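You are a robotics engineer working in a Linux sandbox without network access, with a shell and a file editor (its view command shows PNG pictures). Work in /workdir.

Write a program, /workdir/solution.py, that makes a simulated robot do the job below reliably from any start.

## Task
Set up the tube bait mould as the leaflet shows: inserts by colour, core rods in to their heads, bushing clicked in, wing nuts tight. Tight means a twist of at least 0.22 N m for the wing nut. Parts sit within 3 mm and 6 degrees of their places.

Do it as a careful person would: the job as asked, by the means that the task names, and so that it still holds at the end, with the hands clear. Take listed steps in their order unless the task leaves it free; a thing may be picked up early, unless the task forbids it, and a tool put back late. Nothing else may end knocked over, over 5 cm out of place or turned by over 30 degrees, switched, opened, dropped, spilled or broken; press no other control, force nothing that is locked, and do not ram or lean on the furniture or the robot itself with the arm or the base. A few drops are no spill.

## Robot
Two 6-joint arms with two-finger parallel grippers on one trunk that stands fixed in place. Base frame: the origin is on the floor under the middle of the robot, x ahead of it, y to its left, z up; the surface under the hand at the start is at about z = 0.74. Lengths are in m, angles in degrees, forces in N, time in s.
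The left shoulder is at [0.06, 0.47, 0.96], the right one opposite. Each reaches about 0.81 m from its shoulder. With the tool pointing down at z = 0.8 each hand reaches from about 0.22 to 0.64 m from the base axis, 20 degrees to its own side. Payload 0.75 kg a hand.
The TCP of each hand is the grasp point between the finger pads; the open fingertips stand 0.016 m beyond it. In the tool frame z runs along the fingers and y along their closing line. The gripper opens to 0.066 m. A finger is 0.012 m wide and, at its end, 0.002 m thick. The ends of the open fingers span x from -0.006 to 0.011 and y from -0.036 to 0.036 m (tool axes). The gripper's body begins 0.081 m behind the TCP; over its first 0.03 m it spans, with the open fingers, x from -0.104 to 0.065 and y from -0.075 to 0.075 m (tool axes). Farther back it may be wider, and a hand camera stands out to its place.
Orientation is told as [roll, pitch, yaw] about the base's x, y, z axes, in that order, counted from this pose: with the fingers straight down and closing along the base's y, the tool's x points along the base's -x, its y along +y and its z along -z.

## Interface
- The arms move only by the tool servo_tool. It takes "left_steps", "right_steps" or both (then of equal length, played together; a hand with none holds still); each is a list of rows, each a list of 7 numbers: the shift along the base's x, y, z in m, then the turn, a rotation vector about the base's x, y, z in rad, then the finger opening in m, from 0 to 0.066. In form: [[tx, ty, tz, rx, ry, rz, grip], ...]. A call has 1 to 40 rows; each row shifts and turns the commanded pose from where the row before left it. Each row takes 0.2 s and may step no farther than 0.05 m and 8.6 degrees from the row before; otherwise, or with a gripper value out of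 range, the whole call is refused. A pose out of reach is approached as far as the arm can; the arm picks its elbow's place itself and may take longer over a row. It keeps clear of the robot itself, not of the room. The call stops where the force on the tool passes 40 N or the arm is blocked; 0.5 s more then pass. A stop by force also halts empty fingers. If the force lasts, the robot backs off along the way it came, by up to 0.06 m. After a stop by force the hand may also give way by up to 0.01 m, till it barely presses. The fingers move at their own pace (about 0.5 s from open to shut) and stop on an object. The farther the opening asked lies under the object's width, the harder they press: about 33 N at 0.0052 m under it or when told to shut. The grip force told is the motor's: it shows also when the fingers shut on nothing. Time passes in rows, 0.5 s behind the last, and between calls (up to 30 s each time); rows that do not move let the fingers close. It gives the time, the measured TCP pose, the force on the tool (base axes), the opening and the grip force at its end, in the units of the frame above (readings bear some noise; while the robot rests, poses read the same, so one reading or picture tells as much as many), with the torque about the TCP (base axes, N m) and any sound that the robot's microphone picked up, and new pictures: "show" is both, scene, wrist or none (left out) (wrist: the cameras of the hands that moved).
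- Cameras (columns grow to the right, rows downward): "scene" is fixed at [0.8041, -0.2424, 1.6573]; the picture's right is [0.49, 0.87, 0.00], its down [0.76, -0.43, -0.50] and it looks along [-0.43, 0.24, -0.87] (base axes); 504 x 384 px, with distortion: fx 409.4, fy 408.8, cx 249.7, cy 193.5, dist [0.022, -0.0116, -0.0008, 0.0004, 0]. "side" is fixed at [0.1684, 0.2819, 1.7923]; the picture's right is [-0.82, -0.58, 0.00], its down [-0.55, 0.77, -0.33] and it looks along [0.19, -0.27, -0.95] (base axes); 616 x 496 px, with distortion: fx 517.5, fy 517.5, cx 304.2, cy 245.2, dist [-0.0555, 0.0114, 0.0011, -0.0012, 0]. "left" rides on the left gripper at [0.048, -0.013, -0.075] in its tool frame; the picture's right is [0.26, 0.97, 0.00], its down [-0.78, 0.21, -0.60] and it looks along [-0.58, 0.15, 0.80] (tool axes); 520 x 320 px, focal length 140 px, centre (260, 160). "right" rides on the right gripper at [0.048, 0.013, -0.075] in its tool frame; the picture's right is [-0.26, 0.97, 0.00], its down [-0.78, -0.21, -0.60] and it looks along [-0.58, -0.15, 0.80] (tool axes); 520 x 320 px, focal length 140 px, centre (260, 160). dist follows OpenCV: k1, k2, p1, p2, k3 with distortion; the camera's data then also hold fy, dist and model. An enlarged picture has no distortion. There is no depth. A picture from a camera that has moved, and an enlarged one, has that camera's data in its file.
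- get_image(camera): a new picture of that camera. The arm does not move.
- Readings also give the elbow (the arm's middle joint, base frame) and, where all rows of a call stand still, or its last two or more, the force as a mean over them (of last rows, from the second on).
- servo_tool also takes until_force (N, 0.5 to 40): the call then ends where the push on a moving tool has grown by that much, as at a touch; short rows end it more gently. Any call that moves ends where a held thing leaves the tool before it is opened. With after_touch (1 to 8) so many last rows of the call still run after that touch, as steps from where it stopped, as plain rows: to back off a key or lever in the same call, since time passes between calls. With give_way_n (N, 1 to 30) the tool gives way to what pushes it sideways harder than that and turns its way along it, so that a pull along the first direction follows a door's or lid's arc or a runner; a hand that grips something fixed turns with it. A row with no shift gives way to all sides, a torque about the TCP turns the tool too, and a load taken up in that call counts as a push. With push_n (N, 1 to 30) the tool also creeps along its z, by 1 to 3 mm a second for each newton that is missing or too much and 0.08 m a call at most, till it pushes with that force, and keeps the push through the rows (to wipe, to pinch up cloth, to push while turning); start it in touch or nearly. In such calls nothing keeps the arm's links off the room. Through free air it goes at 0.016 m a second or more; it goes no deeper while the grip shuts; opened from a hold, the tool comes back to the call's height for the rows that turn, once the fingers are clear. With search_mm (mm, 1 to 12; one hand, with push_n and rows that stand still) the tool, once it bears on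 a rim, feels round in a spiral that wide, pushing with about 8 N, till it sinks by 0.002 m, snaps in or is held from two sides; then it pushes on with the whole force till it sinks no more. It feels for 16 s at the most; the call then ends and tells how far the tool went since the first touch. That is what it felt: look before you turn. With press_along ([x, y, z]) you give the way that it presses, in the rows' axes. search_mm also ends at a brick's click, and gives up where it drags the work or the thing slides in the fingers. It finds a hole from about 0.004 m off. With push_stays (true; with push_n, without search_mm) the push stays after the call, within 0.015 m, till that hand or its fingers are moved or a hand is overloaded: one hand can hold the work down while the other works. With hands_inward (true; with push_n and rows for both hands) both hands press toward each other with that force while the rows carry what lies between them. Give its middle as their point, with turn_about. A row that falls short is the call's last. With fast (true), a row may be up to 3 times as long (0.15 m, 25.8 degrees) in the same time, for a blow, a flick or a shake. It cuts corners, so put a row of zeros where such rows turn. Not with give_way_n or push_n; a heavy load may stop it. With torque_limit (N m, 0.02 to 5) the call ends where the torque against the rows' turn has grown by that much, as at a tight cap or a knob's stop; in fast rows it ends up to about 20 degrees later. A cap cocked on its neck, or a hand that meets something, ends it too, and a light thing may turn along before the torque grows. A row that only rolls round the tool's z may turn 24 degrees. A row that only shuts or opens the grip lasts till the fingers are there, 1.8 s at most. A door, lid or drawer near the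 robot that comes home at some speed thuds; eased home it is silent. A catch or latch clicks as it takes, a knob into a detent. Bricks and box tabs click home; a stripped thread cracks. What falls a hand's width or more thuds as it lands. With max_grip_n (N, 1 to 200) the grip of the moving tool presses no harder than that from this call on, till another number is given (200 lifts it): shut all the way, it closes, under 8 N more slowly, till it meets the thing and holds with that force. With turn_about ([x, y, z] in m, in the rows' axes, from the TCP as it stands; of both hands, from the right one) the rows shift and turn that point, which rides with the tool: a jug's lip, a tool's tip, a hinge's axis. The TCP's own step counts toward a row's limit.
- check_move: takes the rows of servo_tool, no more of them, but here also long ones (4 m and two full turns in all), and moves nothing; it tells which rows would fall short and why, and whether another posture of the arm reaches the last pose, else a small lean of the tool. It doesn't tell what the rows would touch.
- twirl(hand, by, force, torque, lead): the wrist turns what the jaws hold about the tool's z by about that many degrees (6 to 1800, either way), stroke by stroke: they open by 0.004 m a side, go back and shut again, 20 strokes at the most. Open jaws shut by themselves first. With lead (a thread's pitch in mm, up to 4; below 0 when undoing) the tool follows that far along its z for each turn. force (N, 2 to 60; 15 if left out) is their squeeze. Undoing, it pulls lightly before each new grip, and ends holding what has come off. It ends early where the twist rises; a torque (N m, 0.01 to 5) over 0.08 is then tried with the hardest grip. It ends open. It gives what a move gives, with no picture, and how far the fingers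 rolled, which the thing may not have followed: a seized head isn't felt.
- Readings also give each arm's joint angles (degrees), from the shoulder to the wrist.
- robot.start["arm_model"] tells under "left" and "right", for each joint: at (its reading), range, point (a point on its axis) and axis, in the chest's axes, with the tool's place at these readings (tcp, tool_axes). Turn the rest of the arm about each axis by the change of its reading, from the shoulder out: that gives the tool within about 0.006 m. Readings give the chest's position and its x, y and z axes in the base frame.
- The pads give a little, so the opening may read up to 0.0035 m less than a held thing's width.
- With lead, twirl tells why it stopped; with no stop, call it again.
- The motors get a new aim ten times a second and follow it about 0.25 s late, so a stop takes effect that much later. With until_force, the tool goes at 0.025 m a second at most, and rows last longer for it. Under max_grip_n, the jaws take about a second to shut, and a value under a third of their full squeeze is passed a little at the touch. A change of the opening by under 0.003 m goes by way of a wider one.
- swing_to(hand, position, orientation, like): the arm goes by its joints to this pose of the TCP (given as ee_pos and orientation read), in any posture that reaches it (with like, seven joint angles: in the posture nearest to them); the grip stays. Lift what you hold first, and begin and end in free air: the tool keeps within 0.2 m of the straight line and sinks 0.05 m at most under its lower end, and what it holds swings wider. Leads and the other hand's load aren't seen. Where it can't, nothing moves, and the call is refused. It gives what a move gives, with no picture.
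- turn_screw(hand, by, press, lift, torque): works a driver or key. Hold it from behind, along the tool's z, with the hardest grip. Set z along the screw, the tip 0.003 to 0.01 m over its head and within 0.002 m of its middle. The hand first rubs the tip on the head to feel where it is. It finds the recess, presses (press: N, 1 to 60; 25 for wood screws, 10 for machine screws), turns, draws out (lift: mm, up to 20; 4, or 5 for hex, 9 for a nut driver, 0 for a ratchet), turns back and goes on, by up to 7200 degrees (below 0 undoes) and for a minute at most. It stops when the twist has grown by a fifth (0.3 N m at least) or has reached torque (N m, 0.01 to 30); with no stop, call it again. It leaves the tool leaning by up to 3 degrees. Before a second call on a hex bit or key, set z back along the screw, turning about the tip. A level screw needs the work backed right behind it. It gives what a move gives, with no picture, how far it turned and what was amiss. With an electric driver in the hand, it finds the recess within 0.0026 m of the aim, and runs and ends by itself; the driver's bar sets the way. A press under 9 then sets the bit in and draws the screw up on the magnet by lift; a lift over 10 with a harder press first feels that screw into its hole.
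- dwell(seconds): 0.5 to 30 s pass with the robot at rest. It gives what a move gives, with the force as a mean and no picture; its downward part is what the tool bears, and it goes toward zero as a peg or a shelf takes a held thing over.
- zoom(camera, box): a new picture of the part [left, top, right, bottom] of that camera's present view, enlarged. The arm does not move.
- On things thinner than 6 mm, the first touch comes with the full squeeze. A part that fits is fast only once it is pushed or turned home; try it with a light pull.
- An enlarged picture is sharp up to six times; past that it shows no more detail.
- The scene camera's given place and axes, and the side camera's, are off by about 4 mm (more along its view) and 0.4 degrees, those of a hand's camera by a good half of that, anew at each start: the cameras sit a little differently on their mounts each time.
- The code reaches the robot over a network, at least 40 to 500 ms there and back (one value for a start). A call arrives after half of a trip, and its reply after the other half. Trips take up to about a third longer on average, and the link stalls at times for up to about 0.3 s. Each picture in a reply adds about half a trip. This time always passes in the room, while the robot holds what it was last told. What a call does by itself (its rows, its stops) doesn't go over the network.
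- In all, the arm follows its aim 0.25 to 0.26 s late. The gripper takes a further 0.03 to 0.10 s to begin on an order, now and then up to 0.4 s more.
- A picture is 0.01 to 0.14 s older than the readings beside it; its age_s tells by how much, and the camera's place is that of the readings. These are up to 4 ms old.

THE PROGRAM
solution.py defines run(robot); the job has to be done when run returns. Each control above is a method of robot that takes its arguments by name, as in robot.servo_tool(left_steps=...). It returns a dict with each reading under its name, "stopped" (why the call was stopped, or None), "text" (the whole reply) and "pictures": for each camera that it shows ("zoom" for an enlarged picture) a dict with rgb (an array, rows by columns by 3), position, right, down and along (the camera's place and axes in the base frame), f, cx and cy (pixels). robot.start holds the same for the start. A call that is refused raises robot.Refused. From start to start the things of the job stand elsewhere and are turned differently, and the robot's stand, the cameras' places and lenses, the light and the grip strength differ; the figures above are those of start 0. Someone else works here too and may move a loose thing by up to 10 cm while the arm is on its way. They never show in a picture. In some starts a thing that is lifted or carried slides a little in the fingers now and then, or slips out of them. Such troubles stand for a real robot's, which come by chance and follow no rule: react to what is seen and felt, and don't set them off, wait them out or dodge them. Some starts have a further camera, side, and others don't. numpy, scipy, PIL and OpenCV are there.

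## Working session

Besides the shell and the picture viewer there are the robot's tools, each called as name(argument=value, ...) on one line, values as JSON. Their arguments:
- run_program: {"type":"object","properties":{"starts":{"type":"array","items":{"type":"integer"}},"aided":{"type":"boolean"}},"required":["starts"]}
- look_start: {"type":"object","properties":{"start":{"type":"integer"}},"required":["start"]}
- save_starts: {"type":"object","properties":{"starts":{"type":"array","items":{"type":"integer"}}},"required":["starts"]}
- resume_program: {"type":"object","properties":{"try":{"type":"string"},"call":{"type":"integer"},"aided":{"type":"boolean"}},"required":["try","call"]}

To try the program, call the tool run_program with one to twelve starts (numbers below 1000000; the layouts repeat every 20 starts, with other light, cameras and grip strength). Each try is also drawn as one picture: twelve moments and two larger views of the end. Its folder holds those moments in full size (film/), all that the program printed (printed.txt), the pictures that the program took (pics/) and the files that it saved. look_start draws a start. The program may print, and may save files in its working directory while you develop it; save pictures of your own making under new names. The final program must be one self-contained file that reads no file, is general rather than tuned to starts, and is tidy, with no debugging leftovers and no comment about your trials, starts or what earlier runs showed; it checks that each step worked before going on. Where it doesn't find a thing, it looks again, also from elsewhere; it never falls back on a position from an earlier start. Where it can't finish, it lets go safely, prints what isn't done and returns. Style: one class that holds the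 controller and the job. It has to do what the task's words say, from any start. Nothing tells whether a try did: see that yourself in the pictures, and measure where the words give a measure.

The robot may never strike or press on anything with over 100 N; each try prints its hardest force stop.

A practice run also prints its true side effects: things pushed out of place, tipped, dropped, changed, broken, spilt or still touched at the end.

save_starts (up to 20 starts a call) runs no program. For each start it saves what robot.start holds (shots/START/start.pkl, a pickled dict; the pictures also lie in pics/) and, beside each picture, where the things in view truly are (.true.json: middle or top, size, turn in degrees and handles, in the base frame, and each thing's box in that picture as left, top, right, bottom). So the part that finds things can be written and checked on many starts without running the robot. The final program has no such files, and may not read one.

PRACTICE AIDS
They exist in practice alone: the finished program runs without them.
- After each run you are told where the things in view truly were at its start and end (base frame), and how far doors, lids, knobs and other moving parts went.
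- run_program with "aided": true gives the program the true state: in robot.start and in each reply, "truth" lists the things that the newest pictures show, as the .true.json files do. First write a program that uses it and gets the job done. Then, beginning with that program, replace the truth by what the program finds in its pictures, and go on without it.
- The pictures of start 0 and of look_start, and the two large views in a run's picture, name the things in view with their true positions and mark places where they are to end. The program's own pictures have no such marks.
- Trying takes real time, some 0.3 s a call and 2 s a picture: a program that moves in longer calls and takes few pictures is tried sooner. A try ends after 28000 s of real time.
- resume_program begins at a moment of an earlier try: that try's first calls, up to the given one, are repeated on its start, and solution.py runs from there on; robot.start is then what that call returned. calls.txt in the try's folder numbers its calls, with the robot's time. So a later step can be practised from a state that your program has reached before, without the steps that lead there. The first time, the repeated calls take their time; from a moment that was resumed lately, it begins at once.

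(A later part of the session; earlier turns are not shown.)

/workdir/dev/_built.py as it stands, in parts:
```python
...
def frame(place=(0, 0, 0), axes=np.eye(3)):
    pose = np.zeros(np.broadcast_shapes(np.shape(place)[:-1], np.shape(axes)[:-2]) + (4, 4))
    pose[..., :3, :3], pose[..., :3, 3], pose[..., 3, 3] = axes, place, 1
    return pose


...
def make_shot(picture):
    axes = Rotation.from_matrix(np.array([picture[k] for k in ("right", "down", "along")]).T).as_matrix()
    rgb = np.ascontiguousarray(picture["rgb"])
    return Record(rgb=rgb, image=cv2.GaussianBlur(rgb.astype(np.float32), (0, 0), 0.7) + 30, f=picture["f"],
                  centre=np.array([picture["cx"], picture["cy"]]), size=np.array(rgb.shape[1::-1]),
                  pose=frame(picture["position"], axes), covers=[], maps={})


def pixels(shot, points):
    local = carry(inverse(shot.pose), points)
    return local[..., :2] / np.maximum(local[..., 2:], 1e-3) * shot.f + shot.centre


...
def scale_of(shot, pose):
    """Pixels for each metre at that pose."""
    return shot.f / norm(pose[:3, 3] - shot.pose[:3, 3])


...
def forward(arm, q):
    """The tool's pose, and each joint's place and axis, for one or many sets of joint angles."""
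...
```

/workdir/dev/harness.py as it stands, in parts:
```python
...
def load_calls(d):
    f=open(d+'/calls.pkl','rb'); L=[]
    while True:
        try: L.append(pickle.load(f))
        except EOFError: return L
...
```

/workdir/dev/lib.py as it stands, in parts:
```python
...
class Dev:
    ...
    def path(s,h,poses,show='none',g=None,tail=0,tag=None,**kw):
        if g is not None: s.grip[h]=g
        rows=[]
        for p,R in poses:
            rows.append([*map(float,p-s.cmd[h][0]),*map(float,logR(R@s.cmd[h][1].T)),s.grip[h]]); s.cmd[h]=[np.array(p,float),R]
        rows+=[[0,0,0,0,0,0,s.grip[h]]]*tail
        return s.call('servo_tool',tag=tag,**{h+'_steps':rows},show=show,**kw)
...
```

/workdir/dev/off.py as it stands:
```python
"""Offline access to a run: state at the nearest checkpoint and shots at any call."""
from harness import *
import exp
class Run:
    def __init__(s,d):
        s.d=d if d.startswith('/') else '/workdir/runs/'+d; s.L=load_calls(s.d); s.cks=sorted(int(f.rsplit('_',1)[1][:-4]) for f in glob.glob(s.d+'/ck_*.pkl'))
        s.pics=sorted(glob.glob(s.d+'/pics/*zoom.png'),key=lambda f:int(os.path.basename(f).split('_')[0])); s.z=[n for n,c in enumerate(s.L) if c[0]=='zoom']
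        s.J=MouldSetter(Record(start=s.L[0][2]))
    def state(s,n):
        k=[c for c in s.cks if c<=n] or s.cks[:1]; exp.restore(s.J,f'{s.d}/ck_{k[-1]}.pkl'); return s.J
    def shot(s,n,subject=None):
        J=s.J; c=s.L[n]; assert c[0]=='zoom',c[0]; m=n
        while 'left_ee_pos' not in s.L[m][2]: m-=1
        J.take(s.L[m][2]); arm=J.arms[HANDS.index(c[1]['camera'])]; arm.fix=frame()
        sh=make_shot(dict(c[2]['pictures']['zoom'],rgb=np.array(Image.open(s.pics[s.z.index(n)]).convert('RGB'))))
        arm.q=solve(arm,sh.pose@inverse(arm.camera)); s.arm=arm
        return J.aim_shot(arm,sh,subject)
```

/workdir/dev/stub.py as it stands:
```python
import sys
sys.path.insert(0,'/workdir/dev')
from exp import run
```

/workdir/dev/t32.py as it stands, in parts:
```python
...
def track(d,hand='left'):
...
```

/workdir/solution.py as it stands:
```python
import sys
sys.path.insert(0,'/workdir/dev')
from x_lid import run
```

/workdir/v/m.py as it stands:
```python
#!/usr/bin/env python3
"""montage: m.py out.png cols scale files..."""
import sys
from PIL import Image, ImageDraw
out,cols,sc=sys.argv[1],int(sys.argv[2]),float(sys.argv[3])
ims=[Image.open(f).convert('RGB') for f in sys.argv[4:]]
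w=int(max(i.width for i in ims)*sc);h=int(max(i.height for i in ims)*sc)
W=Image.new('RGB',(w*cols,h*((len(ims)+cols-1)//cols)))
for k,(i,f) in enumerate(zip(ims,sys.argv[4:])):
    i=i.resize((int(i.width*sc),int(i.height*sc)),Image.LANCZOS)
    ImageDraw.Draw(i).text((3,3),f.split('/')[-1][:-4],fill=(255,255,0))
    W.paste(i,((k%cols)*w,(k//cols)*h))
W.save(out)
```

run_program(starts=[116])

```text
start 116: the program ran to its end; ended at 118 s after 65 calls; force stops 1, the hardest at 40 N; side effects: tm top is still touched; picture: runs/032_start116/film.png
truly, at the start (base frame, m): guide pin middle [0.59, 0.235, 0.755], turned -46.0 degrees; guide pin middle [0.416, 0.132, 0.766], turned -128.0 degrees; red skirt insert middle [0.397, -0.257, 0.759], turned -120.0 degrees; core rod middle [0.475, -0.19, 0.765], turned -90.0 degrees; gold skirt insert middle [0.391, -0.391, 0.759], turned 165.0 degrees; core rod middle [0.475, -0.228, 0.765], turned -90.0 degrees; green skirt insert middle [0.332, -0.188, 0.759], turned -56.0 degrees; core rod middle [0.475, -0.266, 0.765], turned -90.0 degrees; blue skirt insert middle [0.311, -0.294, 0.759], turned -4.0 degrees; core rod middle [0.475, -0.304, 0.765], turned -90.0 degrees; purple skirt insert middle [0.34, -0.238, 0.759], turned -168.0 degrees; core rod middle [0.475, -0.342, 0.765], turned -90.0 degrees; tube mould lid middle [0.485, 0.29, 0.784], turned -90.0 degrees; clamp washer middle [0.36, 0.225, 0.761], turned -90.0 degrees; clamp washer middle [0.36, 0.275, 0.761], turned -90.0 degrees; sprue bushing middle [0.274, -0.084, 0.762], turned 3.0 degrees
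truly, at the end (base frame, m): guide pin middle [0.59, 0.235, 0.755], turned -46.0 degrees; guide pin middle [0.416, 0.132, 0.766], turned -128.0 degrees; red skirt insert middle [0.397, -0.257, 0.759], turned -120.0 degrees; core rod middle [0.475, -0.19, 0.765], turned -90.0 degrees; gold skirt insert middle [0.391, -0.391, 0.759], turned 165.0 degrees; core rod middle [0.475, -0.228, 0.765], turned -90.0 degrees; green skirt insert middle [0.332, -0.188, 0.759], turned -56.0 degrees; core rod middle [0.475, -0.266, 0.765], turned -90.0 degrees; blue skirt insert middle [0.311, -0.294, 0.759], turned -4.0 degrees; core rod middle [0.475, -0.304, 0.765], turned -90.0 degrees; purple skirt insert middle [0.34, -0.238, 0.759], turned -168.0 degrees; core rod middle [0.475, -0.342, 0.765], turned -90.0 degrees; tube mould lid middle [0.508, -0.017, 0.93], turned -93.0 degrees; clamp washer middle [0.36, 0.225, 0.761], turned -90.0 degrees; clamp washer middle [0.36, 0.275, 0.761], turned -90.0 degrees; sprue bushing middle [0.274, -0.084, 0.762], turned 3.0 degrees
```

```bash
cd /workdir && cp dev/stub.py solution.py && grep -E "at q|up q|stopped" runs/032_start116/log.txt | cut -c1-150
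```

```text
[31] at q [-48.4  25.3  80.6] lag [-0.9 -1.1] rw 0.471 r 0.541 z 0.937 [-6.3, 8.0, -6.1]
[32]  up q [-48.4  25.   80.6] lag [-3.  -1.1] rw 0.470 r 0.541 z 0.940 [2.5, -3.8, -9.7]
[33]  up q [-48.4  24.1  80.6] lag [-2.8 -1. ] rw 0.467 r 0.542 z 0.949 [5.7, -5.7, -7.0]
[34]  up q [-48.4  23.4  80.6] lag [-3.  -0.6] rw 0.465 r 0.542 z 0.955 [7.8, -6.8, -7.1]
[35]  up q [-48.4  22.4  80.8] lag [-2.7 -0.8] rw 0.461 r 0.542 z 0.964 [8.8, -9.9, -6.3]
[36]  up q [-48.4  21.8  80.5] lag [-2.9 -1.1] rw 0.460 r 0.541 z 0.971 [2.7, -4.2, -9.0]
[37]  up q [-48.4  20.8  80.7] lag [-2.8 -0.6] rw 0.456 r 0.541 z 0.979 [8.3, -9.8, -6.2]
[38] at q [-48.2  31.5  71.5] lag [-0.7 -1.7] rw 0.500 r 0.569 z 0.931 [-7.5, 7.6, -7.0]
[39]  up q [-48.1  31.4  71.4] lag [-3.1 -1.3] rw 0.500 r 0.569 z 0.932 [1.6, -2.5, -10.9]
[40]  up q [-48.2  30.6  71.2] lag [-3.1 -0.4] rw 0.498 r 0.570 z 0.941 [9.0, -10.7, -6.5]
[41]  up q [-48.1  29.6  71.5] lag [-2.9 -0.7] rw 0.495 r 0.570 z 0.949 [10.0, -11.5, -5.8]
[42]  up q [-48.1  29.1  71.4] lag [-3.2 -0.7] rw 0.493 r 0.568 z 0.953 [4.7, -5.0, -9.1]
[43]  up q [-48.2  28.2  71.5] lag [-3.1 -0.8] rw 0.490 r 0.569 z 0.963 [5.7, -7.3, -8.3]
[44]  up q [-48.2  27.2  71.5] lag [-2.9 -1.2] rw 0.487 r 0.570 z 0.973 [2.3, -1.9, -10.1]
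[45] at q [-48.2  38.4  59.3] lag [-0.6 -1.9] rw 0.530 r 0.599 z 0.930 [-8.0, 9.1, -6.8]
[46]  up q [-48.3  38.6  58.8] lag [-3.3 -1.1] rw 0.531 r 0.600 z 0.932 [4.2, -4.6, -9.7]
[47]  up q [-48.3  37.6  59.1] lag [-3.1 -0.7] rw 0.528 r 0.600 z 0.941 [10.9, -12.4, -5.7]
[48]  up q [-48.3  36.7  59.3] lag [-3.  -0.9] rw 0.525 r 0.600 z 0.949 [10.6, -12.2, -5.8]
[49]  up q [-48.3  36.   59.3] lag [-3.1 -0.9] rw 0.523 r 0.600 z 0.957 [10.4, -11.1, -6.3]
[50]  up q [-48.3  35.3  59.3] lag [-3.2 -0.9] rw 0.521 r 0.600 z 0.963 [8.3, -8.2, -6.3]
[51]  up q [-48.3  34.4  59.3] lag [-3.1 -0.9] rw 0.518 r 0.600 z 0.973 [8.7, -10.0, -5.7]
[52] at q [-48.3  47.6  42.7] lag [-0.9 -1.8] rw 0.562 r 0.630 z 0.930 [-10.9, 11.4, -8.0]
[53]  up q [-48.3  47.6  41.9] lag [-3.2 -0.8] rw 0.562 r 0.630 z 0.934 [0.6, -0.7, -10.1]
[54]  up q [-48.3  47.5  42.1] lag [-4.  -0.3] rw 0.562 r 0.631 z 0.934 [15.2, -16.6, -5.5]
[55]  up q [-48.3  47.6  42.7] lag [-4.8 -0.9] rw 0.562 r 0.630 z 0.930 [20.5, -22.9, -7.4]
[56]  up q [-48.3  47.5  42.4] lag [-5.6 -0.7] rw 0.561 r 0.630 z 0.932 [16.2, -18.6, -10.9]
[57]     servo_tool stopped: stopped in row 2 (left hand): the force on the tool passed its limit at 40 N (the readings are from after the stop); the 
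[57]  up q [-48.3  47.4  42.7] lag [-1.7 -1.3] rw 0.561 r 0.630 z 0.931 [-0.7, 1.3, -3.0]
[58]     swing_to stopped: None | stops so far: 1, the hardest at 40 N
[59]     servo_tool stopped: None | stops so far: 1, the hardest at 40 N
[59] at q [-48.3  62.   15. ] lag [ 0.8 -5.2] rw 0.585 r 0.653 z 0.929 [-4.2, 4.1, -4.2]
[60]     servo_tool stopped: None | stops so far: 1, the hardest at 40 N
[60]  up q [-48.3  62.3  12.4] lag [-2.7 -0.6] rw 0.583 r 0.657 z 0.942 [-1.0, -0.3, -7.5]
[61]     servo_tool stopped: None | stops so far: 1, the hardest at 40 N
[61]  up q [-48.3  62.3  12.3] lag [-3.5  0.3] rw 0.582 r 0.657 z 0.942 [1.2, -0.3, -7.7]
[62]     servo_tool stopped: None | stops so far: 1, the hardest at 40 N
[62]  up q [-48.3  62.8  11.2] lag [-4.8  1.4] rw 0.582 r 0.656 z 0.943 [0.8, -2.2, -10.0]
[63]     servo_tool stopped: None | stops so far: 1, the hardest at 40 N
[63]  up q [-48.2  62.3  11.9] lag [-5.2  0.7] rw 0.582 r 0.656 z 0.943 [2.1, -3.6, -12.4]
[64]     servo_tool stopped: None | stops so far: 1, the hardest at 40 N
[64]  up q [-48.2  60.8  14.6] lag [-4.5 -2. ] rw 0.581 r 0.656 z 0.945 [4.3, -3.8, -14.3]
[65]     servo_tool stopped: None | stops so far: 1, the hardest at 40 N
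[65]  up q [-48.2  61.1  14. ] lag [-5.5 -1.4] rw 0.581 r 0.656 z 0.946 [4.4, -4.9, -15.8]
```

```bash
cd /workdir && for s in 108 110; do awk '/DONE 15/{f=1} f' runs/031_start$s/log.txt | grep -v "stopped: None | stops so far" | cut -c1-230 | head -32; echo; done
```

```text
[947] DONE 15 washer
[947] CHECKPOINT 1475.6 cpu 305 02:29:42
[955] REVIEW [1, 1, 1, 1, 1] [0.79, 0.79, 0.82, 0.8, 0.83] [0.6, 0.5, 0.7, 0.4, 0.4]
[955]    misfit [ 80.2 231.  -42.5]mm [-0.54  0.67  0.  ]deg
[955] PICK nut left [512.5 146.8 769.9] cam -29 yaw 180 tilt 1
[958]    match 0.76 [-0.6 -0.4 -0.3]mm [0.29 0.22 0.12]deg
[964]    load [0.78, 0.79, 0.78, 0.79] [ 0.6 -0.2  0.4]mm [ 0.13 -0.84 -0.26]deg w 16.1
[964] SEAT left cam -31 yaw 150 tilt -0
[967]    load [0.79, 0.8, 0.79, 0.81] [ 0.1  0.  -0.6]mm [-0.37 -0.08 -0.29]deg w 16.1
[971]    load [0.8, 0.81, 0.81, 0.8] [ 0.1 -0.1 -0.2]mm [0.18 0.19 0.01]deg w 16.1
[975]    settle left [-0.6 -0.4 -1.7] calls 4
[976]    sink [0.6, 0.4, 4.7] (3, 1.2, -0.1, 0.6)
[977]     servo_tool stopped: None | left hand out of reach, approached as far as the arm can: row 7 (row 7: joint 6 at its end (1 is at the shoulder); short by 0.002 m and 3.0 degrees)
[977] PRINT Trying again: the left arm stopped: out of reach.
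[977] RECOVER
[981] PRINT Trying again: the wing nut is stuck.
[987]    mould right 5.9 0.82 207 [429.5   1.3 776.8] -1.72
[991] examine nut True 0.70>0.73>0.73 n2 [427.6 -83.9 812.2] moved [-1.2 -0.2 -0.6] z [-0.01 -0.    1.  ] tint [0.45 0.5 ]
[991]    misfit [ 0.7 -0.2 -0.3]mm [ 0.3  -0.43  0.  ]deg
[994]    wings 129 [  0.7 -85.2  24.7] 0.74
[998]    match 0.85 [-0.2 -0.3  0.1]mm [ 0.01 -0.   -0.02]deg
[999]    roll 238 238 q6 160 tq 0.02 
[1003]    wings 114 [  0.8 -84.8  24. ] 0.7
[1007]    match 0.86 [-0.3 -0.6  0.2]mm [ 0.02  0.04 -0.07]deg
[1008]    roll 224 224 q6 160 tq 0.01 
[1012]    wings 114 [  0.7 -84.9  23.3] 0.71
[1016]    match 0.86 [ 0.1 -0.1  0.2]mm [ 0.02  0.06 -0.08]deg
[1016]    settle left [ 1.4 -0.7  0.1] calls 3
[1017]    roll 224 224 q6 160 tq 0.02 
[1021]    wings 118 [  0.8 -84.9  22.7] 0.72
[1025]    match 0.86 [-0.3 -0.3  0.2]mm [ 0.04  0.07 -0.04]deg
[1025]    settle left [-1.5 -0.6 -1.3] calls 3

[840] DONE 15 washer
[840] CHECKPOINT 1443.7 cpu 222 02:28:48
[847] REVIEW [1, 1, 1, 1, 0] [0.64, 0.61, 0.59, 0.56, 0.66] [0.6, 0.7, 0.9, 0.7, 1.2]
[853] examine rod True 0.70>0.68>0.68 n5 [407.7 -53.3 775.4] moved [ 0.3 -1.  -1.1] z [ 1.   -0.01 -0.02] tint [-0.01 -0.02]
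[853]    misfit [ 0.2 -0.7 -1. ]mm [ 0.    1.38 -0.24]deg
[853] DONE 11 rod
[853] CHECKPOINT 1458.5 cpu 225 02:29:10
[853]    misfit [ 80.5 229.1 -43.1]mm [ 0.09 -0.79  0.  ]deg
[853] PICK nut left [512.7 147.5 769.7] cam -31 yaw 180 tilt -0
[856]    match 0.74 [-0.3  0.1  0.5]mm [-0.14  0.61  0.24]deg
[859]    settle left [ 1.8 -0.3  1.6] calls 3
[863]    load [0.78, 0.79, 0.78, 0.78] [-0.6  0.4 -0.4]mm [ 0.06 -0.35  0.15]deg w 15.9
[863] SEAT left cam -30 yaw 150 tilt 0
[868]    load [0.81, 0.81, 0.81, 0.81] [-0.   0.1 -0.2]mm [-0.31  0.46 -0.43]deg w 15.9
[872]    load [0.8, 0.8, 0.81, 0.78] [-0.1  0.1 -0.1]mm [-0.34 -0.5  -0.14]deg w 15.9
[876]    settle left [ 1.7 -0.3  2.2] calls 4
[877]    sink [-1.7, 0.3, 0.8] (3, -1.4, 0.1, -0.6)
[878]     servo_tool stopped: None | left hand out of reach, approached as far as the arm can: row 8 (row 8: joint 6 at its end (1 is at the shoulder); short by 0.005 m and 3.0 degrees)
[878] PRINT Trying again: the left arm stopped: out of reach.
[878] RECOVER
[882] PRINT Trying again: the wing nut is stuck.
[888]    mould right 3.1 0.81 112 [431.4   3.5 777. ] -0.31
[892] examine nut True 0.70>0.44>0.75 n3 [431.2 -82.5 813.1] moved [ 2.7 -2.   1.2] z [-0.01 -0.    1.  ] tint [0.44 0.46]
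[892]    misfit [ 1.  -1.   0.3]mm [ 0.17 -0.47  0.  ]deg
[895]    wings 105 [  0.4 -86.   24.9] 0.74
[898]    match 0.82 [-0.7  0.5  0. ]mm [ 0.01 -0.04 -0.25]deg
[899]    roll 221 221 q6 159 tq 0.07 
[903]    wings 111 [  0.7 -85.4  23.8] 0.72
[905]    match 0.87 [-0.7 -0.1  0.2]mm [-0.03  0.01 -0.15]deg
[906]    roll 227 226 q6 159 tq 0.06 
[910]    wings 109 [  0.7 -85.5  23.6] 0.74
[912]    match 0.87 [-0.4  0.1  0.2]mm [-0.01  0.01 -0.11]deg
```

```bash
cd /workdir && for s in 117 113; do head -22 runs/031_start$s/log.txt | cut -c1-150; echo; done; grep -h "examine" runs/031*/log.txt | awk -F'moved' '{split($2,a,"]"); gsub(/\[/,"",a[1]); n=split(a[1],b," "); if (b[1]*b[1]+b[2]*b[2]>100) print $0}' | cut -c1-150
```

```text
[4] overlook left 14 of 78 cpu 3
[8] overlook left 6 of 64 cpu 5
[13] overlook right 10 of 58 cpu 7
[17] overlook right 6 of 48 cpu 8
[19] overlook right 9 of 42 cpu 8
[24] overlook left 9 of 33 cpu 9
[28] overlook left 3 of 24 cpu 11
[32] overlook left 1 of 21 cpu 12
[35] overlook left 10 of 20 cpu 12
[40] overlook right 3 of 10 cpu 13
[42] overlook right 3 of 7 cpu 13
[46] overlook left 3 of 4 cpu 14
[49] overlook left 1 of 1 cpu 15
[50] PRINT Trying again: the mould was not found.
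[50] RECOVER
[51] overlook left 14 of 78 cpu 15
[56]    mould left 25.5 0.83 562 [433.3  -1.6 776.9] -1.08
[59]    mould left 9.1 0.82 492 [433.    5.4 776.9] 0.64
[65] calibrated left True [-0.4  0.2 -0.2  2.6  2.2  0.1] [432.7   5.  777.2]
[68]    mould right 13.2 0.79 633 [432.2   5.3 777.3] 0.48
[71]    mould right 6.2 0.78 427 [431.6   4.8 777.3] 0.35
[78] calibrated right True [ 0.4  0.  -0.4  1.4 -1.  -1.4] [432.6   5.9 777.2]

[4] overlook left 14 of 78 cpu 3
[8] overlook left 6 of 64 cpu 5
[13] overlook right 11 of 58 cpu 6
[17] overlook right 6 of 47 cpu 7
[19] overlook right 7 of 41 cpu 8
[24] overlook left 9 of 34 cpu 8
[28] overlook left 3 of 25 cpu 10
[32] overlook left 1 of 22 cpu 11
[34] overlook left 10 of 21 cpu 11
[39] overlook right 4 of 11 cpu 12
[42] overlook right 2 of 7 cpu 13
[46] overlook left 3 of 5 cpu 13
[48] overlook left 1 of 2 cpu 14
[51] overlook right 1 of 1 cpu 14
[52] PRINT Trying again: the mould was not found.
[52] RECOVER
[53] overlook right 14 of 78 cpu 14
[58] overlook left 12 of 64 cpu 16
[64] overlook right 9 of 52 cpu 17
[68] overlook right 4 of 43 cpu 18
[70] overlook right 4 of 39 cpu 19
[75] overlook left 8 of 35 cpu 20

[221] examine pin True 0.74>0.17>0.73 n8 [690.6 -33.9 741.9] moved [-13.5   4.8  -8.1] z [-0.79  0.05  0.61] tint [0.29 0.26]
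```

```bash
cd /workdir && awk '/CHECKPOINT/{f=1} /DONE 2 /{f=0; exit} f' runs/031_start106/log.txt | grep -v "stopped: None | stops so far" | cut -c1-220 | head -70; grep -B6 -A14 "swung" runs/031_start106/log.txt | grep -v "stopped: None | stops so far" | cut -c1-200
```

```text
[361] CHECKPOINT 568.4 cpu 155 02:03:38
[361]    misfit [153.9  50.6 -11.8]mm [ 0.07 -0.14  0.  ]deg
[361] PICK pin right [652.5 -40.1 766. ] cam 50 yaw 45 tilt -0
[366]    match 0.80 [0.1 0.1 0.4]mm [-0.09  0.17  0.  ]deg
[366]    settle left [ 2.4 -0.1  2.5] calls 2
[372] PRINT Trying again: the guide pin is stuck.
[372] RECOVER
[377] examine pin True 0.69>0.75>0.75 n2 [651.8 -39.4 766.4] moved [-0.3  0.5  0.4] z [0.   0.01 1.  ] tint [-0.08  0.02]
[377]    misfit [153.2  51.3 -11.5]mm [-0.33  0.06  0.  ]deg
[377] PICK pin right [651.8 -39.4 766.4] cam 50 yaw 45 tilt -0
[380]    match 0.81 [ 0.2  0.2 -0.1]mm [ 0.29  0.05 -0.  ]deg
[386] PRINT Trying again: the guide pin is stuck.
[386] RECOVER
[391] examine pin True 0.75>0.76>0.76 n2 [653.2 -41.1 766.7] moved [0.5 0.1 0.3] z [-0.  0.  1.] tint [-0.09  0.02]
[391]    misfit [154.6  49.6 -11.1]mm [-0.26 -0.01  0.  ]deg
[391] PICK pin right [653.2 -41.1 766.7] cam 50 yaw 44 tilt -0
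[394]    match 0.77 [ 0.5  0.5 -0.5]mm [ 0.15  0.02 -0.  ]deg
[400]    load [0.77, 0.77, 0.77, 0.71] [ 0.1 -0.3  0.9]mm [ 0.06 -0.38 -0.08]deg w 10.8
[400] SEAT right cam 50 yaw 105 tilt 0
[403]    load [0.76, 0.61, 0.74, 0.62] [-0.  -0.1 -0.1]mm [-0.07  0.38  0.09]deg w 10.8
[407]    load [0.75, 0.63, 0.67, 0.65] [ 0.  -0.  -0.2]mm [-0.07  0.16  0.08]deg w 10.8
[413]    sink [0.3, 0.3, 11.6] (3, 1.0, -0.1, 8.1) (3, 1.1, -0.0, 4.3) (3, 1.8, 0.2, 1.9) (3, 1.2, 0.1, -0.0)
[421] examine pin True 0.76>0.68>0.68 n3 [497.5 -90.2 778. ] moved [-0.4 -0.2  0.2] z [0.01 0.   1.  ] tint [-0.02 -0.03]
[421]    misfit [-0.2  0.   0. ]mm [-0.27  0.48  0.  ]deg
[421] DONE 0 pin
[421] CHECKPOINT 682.3 cpu 167 02:06:07
[421]    misfit [-221.    66.2  -12.2]mm [ 0.18 -0.29  0.  ]deg
[421] PICK pin left [348.2 147.  765.8] cam 25 yaw -150 tilt -0
[425]    match 0.73 [-0.6 -0.2 -0.2]mm [0.29 0.01 0.01]deg
[430]    load [0.73, 0.72, 0.73, 0.69] [1.6 0.1 0.3]mm [-0.71  0.42  0.33]deg w 10.8
[430] SEAT left cam 25 yaw -30 tilt -1
[433]    load [0.8, 0.8, 0.8, 0.7] [ 0.3 -0.1 -0.4]mm [ 0.41  0.21 -0.2 ]deg w 10.8
[436]    load [0.68, 0.7, 0.68, 0.55] [-0.1  0.1  0.2]mm [-0.    0.08  0.  ]deg w 10.8
[440]    settle left [-0.6 -0.3  0.6] calls 4
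[443]    sink [0.6, 0.3, 10.4] (3, -0.6, -0.5, 7.0) (3, -0.3, 0.4, 2.3) (3, -0.2, 0.5, -1.6)
[451] examine pin True 0.67>0.66>0.66 n14 [568.8  79.1 777.9] moved [-0.1 -0.2 -0.1] z [ 0.02 -0.03  1.  ] tint [-0.04 -0.04]
[451]    misfit [-0.2 -0.1  0. ]mm [1.63 1.31 0.  ]deg
[451] DONE 1 pin
[451] CHECKPOINT 730.7 cpu 176 02:07:18
[451]    misfit [ -43.  -335.6  -16.4]mm [0.31 0.13 0.4 ]deg
[451] PICK insert right [ 461.5 -284.7  758.4] cam -0 yaw 0 tilt 0
[455]    match 0.79 [-0.3 -0.3  0.8]mm [-0.08 -0.5  -0.23]deg
[460]    load [0.7, 0.7, 0.7, 0.7] [-0.2 -0.3  0.2]mm [-0.36 -0.32  0.19]deg w 18.7
[460] LAY right [376.  -54.  758.6] cam -0 yaw 90 tilt -0
[463]    load [0.7, 0.69, 0.71, 0.7] [ 0.1  0.1 -0.3]mm [-0.76  0.11 -0.07]deg w 18.7
[465]    settle left [1.6 1.4 2.5] calls 2
[472] examine insert True 0.74>0.77>0.77 n2 [375.3 -49.6 758.7] moved [-1.1  1.2 -0.5] z [-0.01 -0.    1.  ] tint [0.68 0.01]
[472]    misfit [-130.8 -101.2  -16.1]mm [  0.35  -0.13 -89.73]deg
[472] PICK insert left [375.3 -49.6 758.7] cam -20 yaw 90 tilt -0
[476]    match 0.65 [-0.8 -0.6 -0.6]mm [ 0.41 -0.09  0.66]deg
[482]    load [0.65, 0.64, 0.66, 0.65] [ 0.1 -0.2  1. ]mm [-0.22 -0.04 -0.  ]deg w 18.9
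[482] SEAT left cam -20 yaw 180 tilt -0
[486]    load [0.61, 0.62, 0.62, 0.61] [ 0.1  0.2 -0.1]mm [-0.2  -0.09 -0.39]deg w 18.9
[491]    load [0.62, 0.6, 0.62, 0.47] [-0.   0.1  0.2]mm [-0.19 -0.14 -0.03]deg w 18.9
[495]    settle left [-0.3  1.4 -1.5] calls 4
[497]    sink [0.3, -1.4, 9.2] (3, -0.1, -0.5, 4.6) (3, 1.2, 0.3, 0.7)
[505] examine insert True 0.77>0.72>0.72 n8 [506.2  50.9 775.2] moved [-0.2  0.1  0.5] z [-0.   -0.02  1.  ] tint [ 0.61 -0.02]
[505]    misfit [ 0.  -0.1  0.4]mm [ 1.32 -0.01  0.32]deg
[536]    load [0.76, 0.82, 0.82, 0.79] [ 2.1 -0.2  1. ]mm [ 0.28 -0.3  -0.17]deg w 25.0
[536] LAY right [427.9 -54.  760.7] cam -0 yaw -0 tilt 0
[539]    load [0.67, 0.8, 0.62, 0.78] [-1.6 -0.3 -1.6]mm [ -0.33 -20.43  -0.24]deg w 25.0
[539] PRINT Trying again: the insert has swung in the fingers.
[539] RECOVER
[542]    load [0.79, 0.81, 0.77, 0.77] [ 0. -0. -0.]mm [-0.07 -0.05  0.03]deg w 25.0
[542] LAY right [375.9 -53.9 760.7] cam -21 yaw -30 tilt -0
[545]    load [0.76, 0.77, 0.77, 0.77] [-0.1 -0.   0.2]mm [0.   0.12 0.08]deg w 25.0
[553] examine insert True 0.79>0.44>0.70 n4 [370.9 -49.9 760.7] moved [-6.   3.1 -3.3] z [-0.87  0.49  0.01] tint [0.47 0.53]
```

```bash
cd /workdir && grep -B5 -A22 "left the fingers" runs/031_start113/log.txt | cut -c1-200; grep -B8 -A14 "do not get round" runs/031_start113/log.txt | cut -c1-200
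```

```text
[509] DONE 0 pin
[509] CHECKPOINT 903.6 cpu 201 02:11:14
[509]    misfit [-37.4  53.7 -11.3]mm [-0.21  0.04  0.  ]deg
[509] PICK pin left [429.9 139.9 766.7] cam 5 yaw 76 tilt -0
[513]    match 0.67 [ 0.5  0.5 -0.4]mm [0.36 0.18 0.  ]deg
[519] PRINT Trying again: the guide pin left the fingers.
[519] RECOVER
[520]     servo_tool stopped: stopped in row 1 (left hand): the held thing left the tool; the commanded pose is now the measured one | stopped in row 1 (left hand): the held thing left the tool; the c
[524] examine pin True 0.72>0.74>0.74 n2 [432.4 138.3 766.7] moved [ 3.1 -2.9  7.7] z [0. 0. 1.] tint [-0.04  0.04]
[524]    misfit [-34.9  52.1 -11.3]mm [-0.2   0.26  0.  ]deg
[524] PICK pin left [432.4 138.3 766.7] cam -0 yaw 16 tilt -0
[528]    match 0.69 [ 0.5  0.5 -0.3]mm [ 0.33 -0.24 -0.  ]deg
[533]    load [0.73, 0.75, 0.76, 0.65] [-0.1 -0.6  0.5]mm [ 1.04  0.18 -0.01]deg w 10.4
[533] SEAT left cam 0 yaw -0 tilt 1
[536]    load [0.78, 0.8, 0.8, 0.76] [-0.2  0.1  0.5]mm [-0.04  0.23  0.  ]deg w 10.4
[541]    load [0.77, 0.68, 0.63, 0.63] [-0.   0.1  0.1]mm [-0.18  0.12  0.  ]deg w 10.4
[551]    sink [-0.0, -0.6, 11.3] (3, 1.0, -0.2, 7.5) (3, 0.9, -0.7, 6.1) (3, 0.8, -0.7, 6.0) (25, 0.2, 0.2, 2.7) (25, 0.1, 0.2, 2.3) (25, 0.1, -0.1, -2.2)
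[559] examine pin True 0.74>0.73>0.73 n2 [467.2  86.1 777.6] moved [ 0.  -0.  -0.3] z [ 0.01 -0.01  1.  ] tint [-0.   -0.01]
[559]    misfit [-0.1 -0.2 -0.3]mm [0.79 0.61 0.  ]deg
[559] DONE 1 pin
[559] CHECKPOINT 993.9 cpu 211 02:13:40
[559]    misfit [ -40.9 -336.4  -15.6]mm [-1.36 -0.63 -0.41]deg
[559] PICK insert right [ 362.5 -278.5  759.2] cam -29 yaw -1 tilt -1
[563]    match 0.61 [-0.6  0.7  0.8]mm [-0.39  0.27  0.1 ]deg
[569]    load [0.54, 0.65, 0.56, 0.66] [-0.1 -0.4  1.7]mm [ 1.82  0.44 -0.76]deg w 19.0
[569] SEAT right cam -30 yaw 179 tilt 1
[574]    load [0.73, 0.75, 0.74, 0.72] [ 0.7 -0.4 -0.7]mm [-0.34  0.59  1.62]deg w 19.0
[577]    load [0.72, 0.73, 0.71, 0.6] [ 0.  -0.1 -0. ]mm [0.23 0.06 0.37]deg w 19.0
[1072]    roll 228 227 q6 160 tq 0.04 
[1076]    wings 117 [  0.7 -84.3  23.6] 0.73
[1080]    match 0.86 [-0.2  0.   0.5]mm [ 0.02  0.02 -0.02]deg
[1080]    settle left [0.8 1.2 1. ] calls 3
[1081]    roll 228 228 q6 159 tq 0.05 
[1085]    wings 114 [  0.6 -84.3  22.9] 0.76
[1089]    match 0.87 [-0.1  0.2  0.5]mm [ 0.02  0.02 -0.01]deg
[1089]    settle left [2.  2.1 2.5] calls 3
[1089] PRINT Trying again: the fingers do not get round the wing nut.
[1089] RECOVER
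[1090]    misfit [ 0.6  0.7 -2.1]mm [-0.14  0.1   0.  ]deg
[1093]    wings 113 [  0.7 -84.8  23.3] 0.77
[1097]    match 0.82 [-0.6 -0.1  0.1]mm [-0.11 -0.11  0.03]deg
[1098]    roll 224 224 q6 160 tq 0.04 
[1102]    wings 115 [  0.6 -84.4  22.4] 0.76
[1105]    match 0.85 [0.  0.  0.5]mm [0.02 0.01 0.  ]deg
[1106]    roll 225 225 q6 160 tq 0.03 
[1110]    wings 114 [  0.7 -84.4  21.6] 0.76
[1114]    match 0.86 [-0.1 -0.1  0.5]mm [0.01 0.01 0.01]deg
[1114]    settle left [0.5 0.9 2.1] calls 3
[1115]    roll 225 225 q6 160 tq 0.03 
[1119]    wings 117 [  0.6 -84.4  21. ] 0.74
[1123]    match 0.87 [ 0.1 -0.1  0.5]mm [0.01 0.01 0.  ]deg
```

```bash
cd /workdir && awk '/CHECKPOINT/{exit} {print}' runs/031_start106/log.txt | grep -v "stopped: None | stops so far" | cut -c1-200 | sed -n 17,70p; awk '/CHECKPOINT/{exit} {print}' runs/031_start113/log.txt | grep -E "pin|PRINT" | cut -c1-150;  awk '/CHECKPOINT/{exit} {print}' runs/031_start108/log.txt | grep -E "pin|PRINT" | cut -c1-150
```

```text
[124] overlook left 4 of 17 cpu 58
[131] overlook left 5 of 13 cpu 61
[140]     servo_tool stopped: stopped in row 21 (left hand): the arm was blocked (hand on something outside); the commanded pose is now the measured one | stops so far: 1 / stopped in row 21 (left han
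[140] PRINT Trying again: the left arm stopped: stopped in row 21 (left hand): the arm was blocked (hand on something outside); the commanded pose is now the measured one.
[140] RECOVER
[143] overlook right 13 of 77 cpu 64
[160] overlook right 6 of 64 cpu 74
[170] overlook right 2 of 58 cpu 78
[175] overlook right 5 of 56 cpu 80
[184] overlook right 11 of 51 cpu 86
[199] overlook right 3 of 40 cpu 97
[204] overlook right 6 of 37 cpu 100
[216] overlook left 9 of 31 cpu 105
[229] overlook left 7 of 22 cpu 112
[239] overlook left 6 of 15 cpu 116
[249] overlook left 7 of 9 cpu 121
[260] overlook left 2 of 2 cpu 127
[269] examine lid True 0.80>0.76>0.76 n2 [584.9 284.9 786.6] moved [-0.2 -1.1  1.1] z [ 0. -0.  1.] tint [-0.05 -0.04]
[274] examine rod True 0.85>0.71>0.71 n3 [ 571.1 -347.4  765.2] moved [ 0.5  1.1 -2. ] z [ 1. -0.  0.] tint [-0.    0.01]
[278] examine rod True 0.81>0.73>0.73 n2 [ 572.1 -271.3  765.4] moved [ 1.4 -3.7  7.5] z [ 1.  0. -0.] tint [-0.    0.01]
[282] examine rod True 0.76>0.62>0.75 n2 [ 572.4 -195.3  764.7] moved [ 1.6 -4.2  5.5] z [ 1.   -0.   -0.01] tint [-0.01  0.01]
[289] examine rod False 0.67>0.44>0.44 n11 [537.2 100.  748.9] moved [0. 0. 0.] z [-1.   -0.02 -0.05] tint [-0.07  0.03]
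[294] examine rod True 0.66>0.51>0.71 n3 [ 571.6 -310.2  765. ] moved [ 6.9 -1.8  2.9] z [ 1. -0.  0.] tint [-0.01  0.01]
[301] examine rod False 0.62>0.36>0.40 n12 [517.7  99.4 745.1] moved [0. 0. 0.] z [-1.   -0.02 -0.05] tint [-0.07  0.03]
[305] examine rod False 0.60>0.39>0.49 n13 [584.6 395.1 755.7] moved [0. 0. 0.] z [-1.   -0.05 -0.05] tint [0.15 0.1 ]
[310] examine rod True 0.60>0.53>0.76 n2 [ 572.3 -234.2  765.2] moved [ 6.  -5.5  7.4] z [ 1. -0.  0.] tint [-0.    0.01]
[315] examine nut True 0.79>0.46>0.67 n4 [462.  331.  771.3] moved [ 2.4 -2.7  4.4] z [-0.01 -0.02  1.  ] tint [0.42 0.47]
[319] examine nut True 0.76>0.46>0.74 n2 [615.1 139.4 770.6] moved [-3.4 -2.1  7.8] z [ 0.01 -0.01  1.  ] tint [0.35 0.41]
[324] examine insert True 0.84>0.74>0.74 n2 [ 461.5 -284.7  758.4] moved [1.2 0.2 0.1] z [ 0.   -0.01  1.  ] tint [0.76 0.02]
[328] examine insert True 0.79>0.72>0.72 n2 [ 440.5 -428.9  749.1] moved [0.6 1.5 4.7] z [ 0.21  0.98 -0.  ] tint [0.48 0.52]
[332] examine insert True 0.84>0.77>0.77 n2 [ 343.7 -212.1  758.8] moved [0.8 0.  0.7] z [-0.01  0.    1.  ] tint [-0.32  0.32]
[336] examine insert True 0.80>0.73>0.73 n2 [ 391.8 -347.6  758.8] moved [1.  0.2 2.4] z [-0.01  0.01  1.  ] tint [-0.47 -0.4 ]
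[340] examine insert True 0.81>0.68>0.77 n6 [ 390.5 -258.5  759.1] moved [ 0.4 -0.2  1.7] z [-0.01  0.    1.  ] tint [ 0.03 -0.5 ]
[344] examine bushing True 0.76>0.72>0.72 n4 [ 500.4 -166.2  762.5] moved [ 1.7  0.6 -0. ] z [ 0.01 -0.01  1.  ] tint [0.43 0.47]
[348] examine pin True 0.82>0.69>0.69 n3 [652.5 -40.1 766. ] moved [ 1.3 -0.6 -0.4] z [-0. -0.  1.] tint [-0.09  0.02]
[353] examine pin True 0.75>0.67>0.67 n3 [348.2 147.  765.8] moved [1.2 0.8 0.6] z [-0.01 -0.    1.  ] tint [-0.04  0.02]
[357] examine washer True 0.80>0.49>0.67 n3 [462.  270.8 763.5] moved [ 3.  -1.4  3.5] z [-0.03 -0.05  1.  ] tint [-0.09 -0.08]
[361] examine washer True 0.70>0.68>0.68 n3 [460.8 220.9 762.9] moved [ 1.6 -1.3  3.4] z [-0.03 -0.05  1.  ] tint [-0.08 -0.07]
[361] mat [[332.0, -402.0], [672.0, -402.0], [672.0, 394.0], [332.0, 394.0]]
[52] PRINT Trying again: the mould was not found.
[308] examine pin False 0.72>0.31>0.49 n11 [ 491.1 -322.3  782.2] moved [0. 0. 0.] z [-0.01 -1.   -0.  ] tint [0.01 0.15]
[312] examine pin False 0.71>0.54>0.54 n7 [ 497.9 -285.7  765.2] moved [0. 0. 0.] z [ 0.02 -1.    0.  ] tint [0.03 0.17]
[318] examine pin False 0.71>0.05>0.28 n11 [389.2 -11.  744.6] moved [0. 0. 0.] z [ 0. -1.  0.] tint [-0.2  -0.04]
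[322] examine pin False 0.70>0.55>0.55 n7 [ 457.1 -242.   754.9] moved [0. 0. 0.] z [-0.01 -1.   -0.01] tint [0.08 0.17]
[327] examine pin False 0.70>0.24>0.47 n11 [447.6 397.1 754.7] moved [0. 0. 0.] z [0.   0.02 1.  ] tint [-0.03  0.05]
[332] examine pin False 0.69>0.40>0.49 n9 [ 456.8 -282.1  755.2] moved [0. 0. 0.] z [-0.   -1.   -0.01] tint [0.03 0.16]
[336] examine pin True 0.68>0.38>0.73 n2 [541.6 -90.6 767.4] moved [ 0.1 -0.  11. ] z [-0.01 -0.    1.  ] tint [-0.23 -0.02]
[342] examine pin False 0.67>0.00>0.17 n14 [388.9 -41.4 745.8] moved [0. 0. 0.] z [ 0.02 -1.    0.  ] tint [-0.13 -0.  ]
[342] PRINT Trying again: no place to look from.
[465] examine pin False 0.73>0.19>0.40 n12 [342.2 153.4 766.4] moved [0. 0. 0.] z [-0.01 -0.01  1.  ] tint [0.04 0.06]
[471] examine pin True 0.72>0.72>0.72 n2 [429.9 139.9 766.7] moved [-2.   0.4  6.1] z [0. 0. 1.] tint [-0.03  0.05]
[217] examine pin True 0.80>0.72>0.72 n3 [525.5  65.  766.6] moved [ 0.1  0.5 -0.3] z [ 0.01 -0.    1.  ] tint [-0.05  0.04]
[223] examine pin False 0.72>0.00>0.24 n12 [390.5 -12.8 744.8] moved [0. 0. 0.] z [ 0.01 -1.    0.  ] tint [-0.03 -0.02]
[223] PRINT Trying again: no place to look from.
[354] examine pin False 0.71>0.21>0.38 n13 [390.9 -12.5 744.4] moved [0. 0. 0.] z [ 0.01 -1.    0.  ] tint [-0.03 -0.02]
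[358] examine pin False 0.71>0.34>0.57 n11 [699.5 117.  766.7] moved [0. 0. 0.] z [-0.01  0.01  1.  ] tint [0.02 0.02]
[362] examine pin False 0.71>0.09>0.33 n11 [656.6  87.1 755.8] moved [0. 0. 0.] z [-0.01 -0.01  1.  ] tint [0.01 0.02]
[368] examine pin False 0.71>0.17>0.17 n12 [391.2  18.1 743.2] moved [0. 0. 0.] z [-0. -1. -0.] tint [-0.03 -0.01]
[372] examine pin True 0.70>0.34>0.75 n2 [438.4 396.2 765.2] moved [ 3.  -2.6 12.4] z [ 0.   -0.02  1.  ] tint [0.01 0.07]
```

```bash
cd /workdir/dev && cat > t33.py <<'E'
from t32 import *
o=track('031_start106'); m=o[140]
print(m.r['left_ee_pos'],m.r['left_orientation'],(m.q0/DEG).round(),(m.q/DEG).round())
for a in m.aims[::2]:
    T=forward(m.arm,a)[0]; print(mm(T[:3,3]),T[:3,2].round(2),(a/DEG).round())
E
python t33.py; ls ../runs/031_start106/pics | sed -n 95,125p | tr '\n' ' '; ls ../runs/031_start106/film
```

```text
[0.3993, 0.5095, 0.9855] [-1.9, 20.5, 70.5] [-24.  33.  56.  11.  79. -24.] [ 17.   5. 101. -18.  85. -51.]
[ 588.   275.9 1007.3] [ 0.31  0.07 -0.95] [-24.  32.  55.  11.  78. -24.]
[ 582.7  287.4 1016.8] [ 0.3   0.06 -0.95] [-23.  30.  56.  10.  79. -25.]
[ 577.7  318.6 1013.6] [ 0.26  0.06 -0.97] [-19.  28.  60.   8.  79. -28.]
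[ 565.4  364.6 1008.8] [ 0.19  0.04 -0.98] [-14.  25.  65.   5.  80. -32.]
[ 542.9  417.3 1003.3] [ 0.11  0.01 -0.99] [ -7.  21.  72.   1.  81. -37.]
[510.6 467.5 997.9] [ 0.04 -0.06 -1.  ] [  1.  17.  79.  -3.  82. -42.]
[472.7 508.  993.3] [-0.02 -0.13 -0.99] [  9.  13.  86.  -8.  83. -48.]
[435.8 535.8 989.7] [-0.04 -0.22 -0.98] [ 16.   9.  93. -11.  84. -52.]
[405.8 552.1 987.2] [-0.05 -0.29 -0.96] [ 21.   6.  98. -15.  85. -56.]
[386.7 559.8 985.7] [-0.04 -0.33 -0.94] [ 25.   4. 102. -17.  85. -59.]
[380.1 562.1 985.3] [-0.04 -0.35 -0.94] [ 26.   3. 103. -17.  85. -60.]
084_zoom.json 084_zoom.png 085_zoom.json 085_zoom.png 086_zoom.json 086_zoom.png 087_zoom.json 087_zoom.png 088_zoom.json 088_zoom.png 090_zoom.json 090_zoom.png 091_zoom.json 091_zoom.png 092_zoom.json 092_zoom.png 095_zoom.json 095_zoom.png 096_zoom.json 096_zoom.png 097_zoom.json 097_zoom.png 098_zoom.json 098_zoom.png 099_zoom.json 099_zoom.png 1002_zoom.json 1002_zoom.png 1003_zoom.json 1003_zoom.png 1005_zoom.json 00_0s.png
01_55s.png
02_142s.png
03_223s.png
04_359s.png
05_551s.png
06_851s.png
07_1059s.png
08_1306s.png
09_1615s.png
10_2213s.png
11_2491s.png
```

View /workdir/runs/031_start106/film.png

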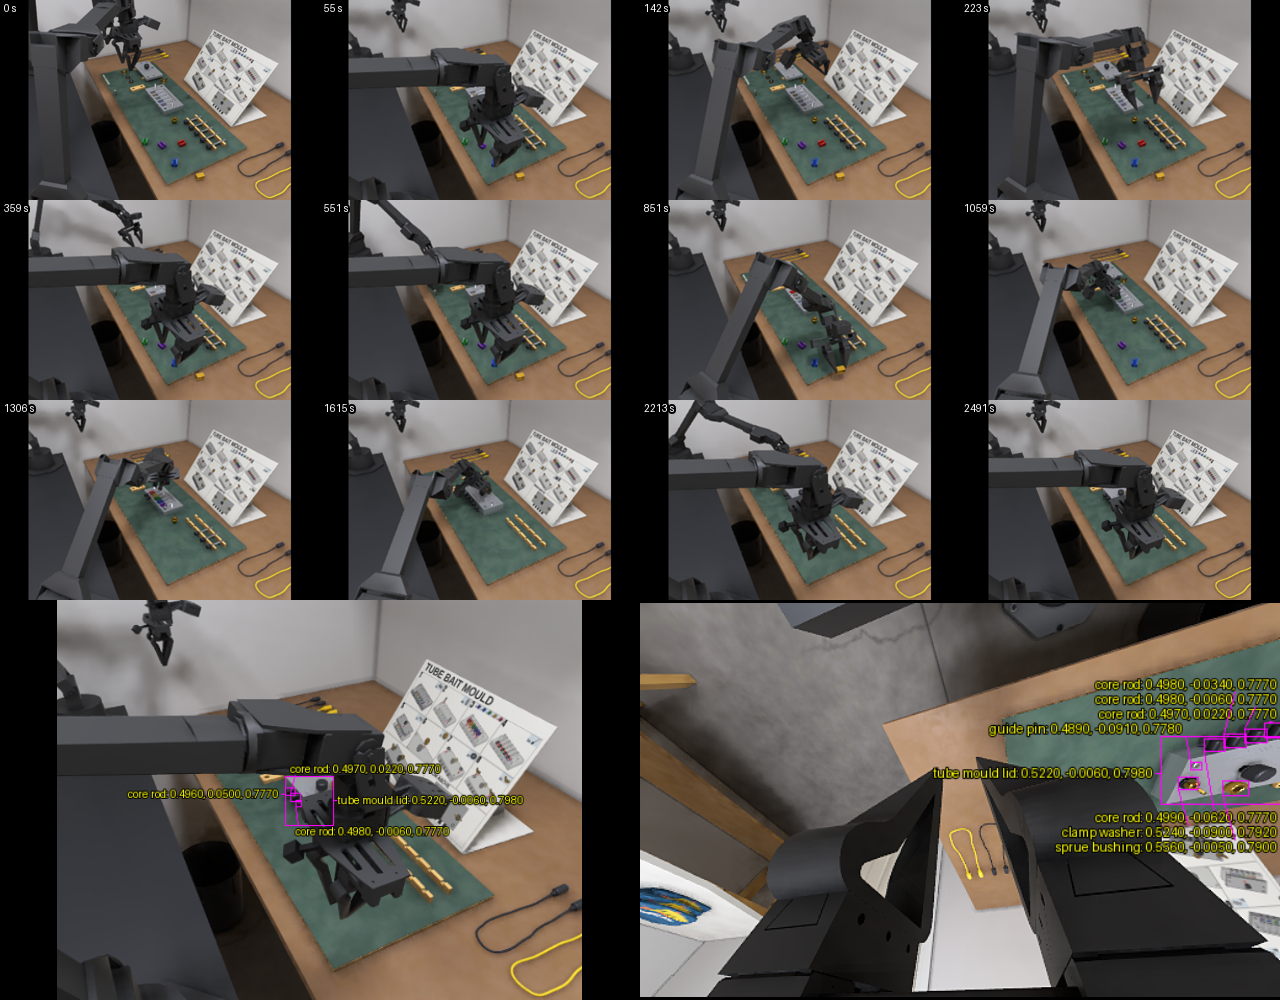

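```bash
cd /workdir/dev && cat core.py | head -40; cat > t34.py <<'E'
from off import *
import sys
d=sys.argv[1]; P=np.array(eval(sys.argv[2])); a,b=int(sys.argv[3]),int(sys.argv[4])
L=load_calls('/workdir/runs/'+d); ims=[]
pics=sorted(glob.glob('/workdir/runs/'+d+'/pics/*zoom.png'),key=lambda f:int(os.path.basename(f).split('_')[0])); z=[n for n,c in enumerate(L) if c[0]=='zoom']
for n in z:
    if a<=n<=b:
        sh=make_shot(dict(L[n][2]['pictures']['zoom'],rgb=np.array(Image.open(pics[z.index(n)]).convert('RGB'))))
        uv=pixels(sh,P)
        if (uv>40).all() and (uv<sh.size-40).all(): print(n,uv.round(),round(scale_of(sh,frame(P))/1000,2),pics[z.index(n)][-12:]); ims.append(pics[z.index(n)])
os.system('python /workdir/v/m.py /workdir/v/a.png 3 0.8 '+' '.join(ims[:6]))
E
python t34.py 031_start104 "(0.64,0.296,0.746)" 31 689
```

```text
"""Loads the pieces of the program for development."""
import glob,pickle,sys,os,time,traceback
SRC=os.environ.get('SRC','/workdir/src')
_src=''.join(open(f).read() for f in sorted(glob.glob(SRC+'/*.py')))
open('/workdir/dev/_built.py','w').write(_src) if os.getcwd().startswith('/workdir/dev') else None
import linecache
linecache.cache['built']=(len(_src),None,_src.splitlines(True),'built')
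exec(compile(_src,'built','exec'))
from PIL import Image
np.set_printoptions(precision=4,suppress=True,linewidth=200)
def overlay(shot,items,crop=None,k=2,size=None,dot=14):
    im=cv2.resize(shot.rgb,None,fx=k,fy=k,interpolation=cv2.INTER_CUBIC)
    allp=[]
    for model,pose in items:
        e=visible_edges(shot,model,pose)
        if len(e)==0: continue
        uv=pixels(shot,carry(pose,e[:,:3])); allp.append(uv)
        for p in uv: cv2.circle(im,(int(p[0]*k*16-8),int(p[1]*k*16-8)),dot,(255,0,255),-1,cv2.LINE_AA,4)
    if crop and allp:
        uv=np.vstack(allp)*k; c=(uv.min(0)+uv.max(0))/2; r=np.ptp(uv,axis=0).max()*.6+8
        im=cv2.resize(cv2.getRectSubPix(im,(int(2*r),int(2*r)),tuple(map(float,c))),(crop,crop),interpolation=cv2.INTER_AREA)
    return im
def grid(ims,cols,f='/workdir/v/a.png'):
    h=max(i.shape[0] for i in ims);w=max(i.shape[1] for i in ims)
    W=np.zeros((h*((len(ims)+cols-1)//cols),w*cols,3),np.uint8)
    for k,i in enumerate(ims): W[k//cols*h:k//cols*h+i.shape[0],k%cols*w:k%cols*w+i.shape[1]]=i
    Image.fromarray(W).save(f)
def mm(v): return np.round(np.asarray(v)*1000,1)
def tw(t): return f'{mm(t[:3])}mm {np.round(t[3:]/DEG,2)}deg'
98 [334. 275.] 0.57 121_zoom.png
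112 [220.  76.] 0.52 137_zoom.png
119 [107. 190.] 1.86 144_zoom.png
120 [299. 190.] 1.86 145_zoom.png
133 [199. 229.] 0.8 159_zoom.png
135 [ 41. 242.] 1.36 161_zoom.png
140 [ 69. 247.] 1.75 167_zoom.png
144 [214. 271.] 0.88 171_zoom.png
150 [156. 148.] 0.84 178_zoom.png
152 [193. 245.] 0.93 180_zoom.png
285 [ 76. 200.] 0.3 326_zoom.png
306 [215. 264.] 0.41 348_zoom.png
307 [120. 205.] 1.09 349_zoom.png
320 [139. 227.] 1.79 363_zoom.png
331 [183. 158.] 0.5 374_zoom.png
332 [178.  75.] 0.96 375_zoom.png
343 [135. 267.] 1.01 387_zoom.png
347 [177. 267.] 1.71 391_zoom.png
349 [298.  87.] 0.45 393_zoom.png
357 [268. 256.] 1.53 401_zoom.png
358 [420. 209.] 1.49 402_zoom.png
360 [ 99. 257.] 0.38 404_zoom.png
361 [ 60. 164.] 0.91 405_zoom.png
366 [456. 270.] 0.52 411_zoom.png
433 [ 63. 133.] 1.54 481_zoom.png
475 [ 97. 255.] 1.83 524_zoom.png
477 [105.  99.] 2.11 526_zoom.png
481 [248.  51.] 1.68 530_zoom.png
482 [302. 220.] 1.73 531_zoom.png
535 [207. 187.] 0.44 587_zoom.png
569 [108. 182.] 1.59 621_zoom.png
610 [ 76. 222.] 1.84 664_zoom.png
612 [85. 65.] 2.1 666_zoom.png
616 [280.  77.] 1.68 670_zoom.png
617 [332. 245.] 1.73 671_zoom.png
```

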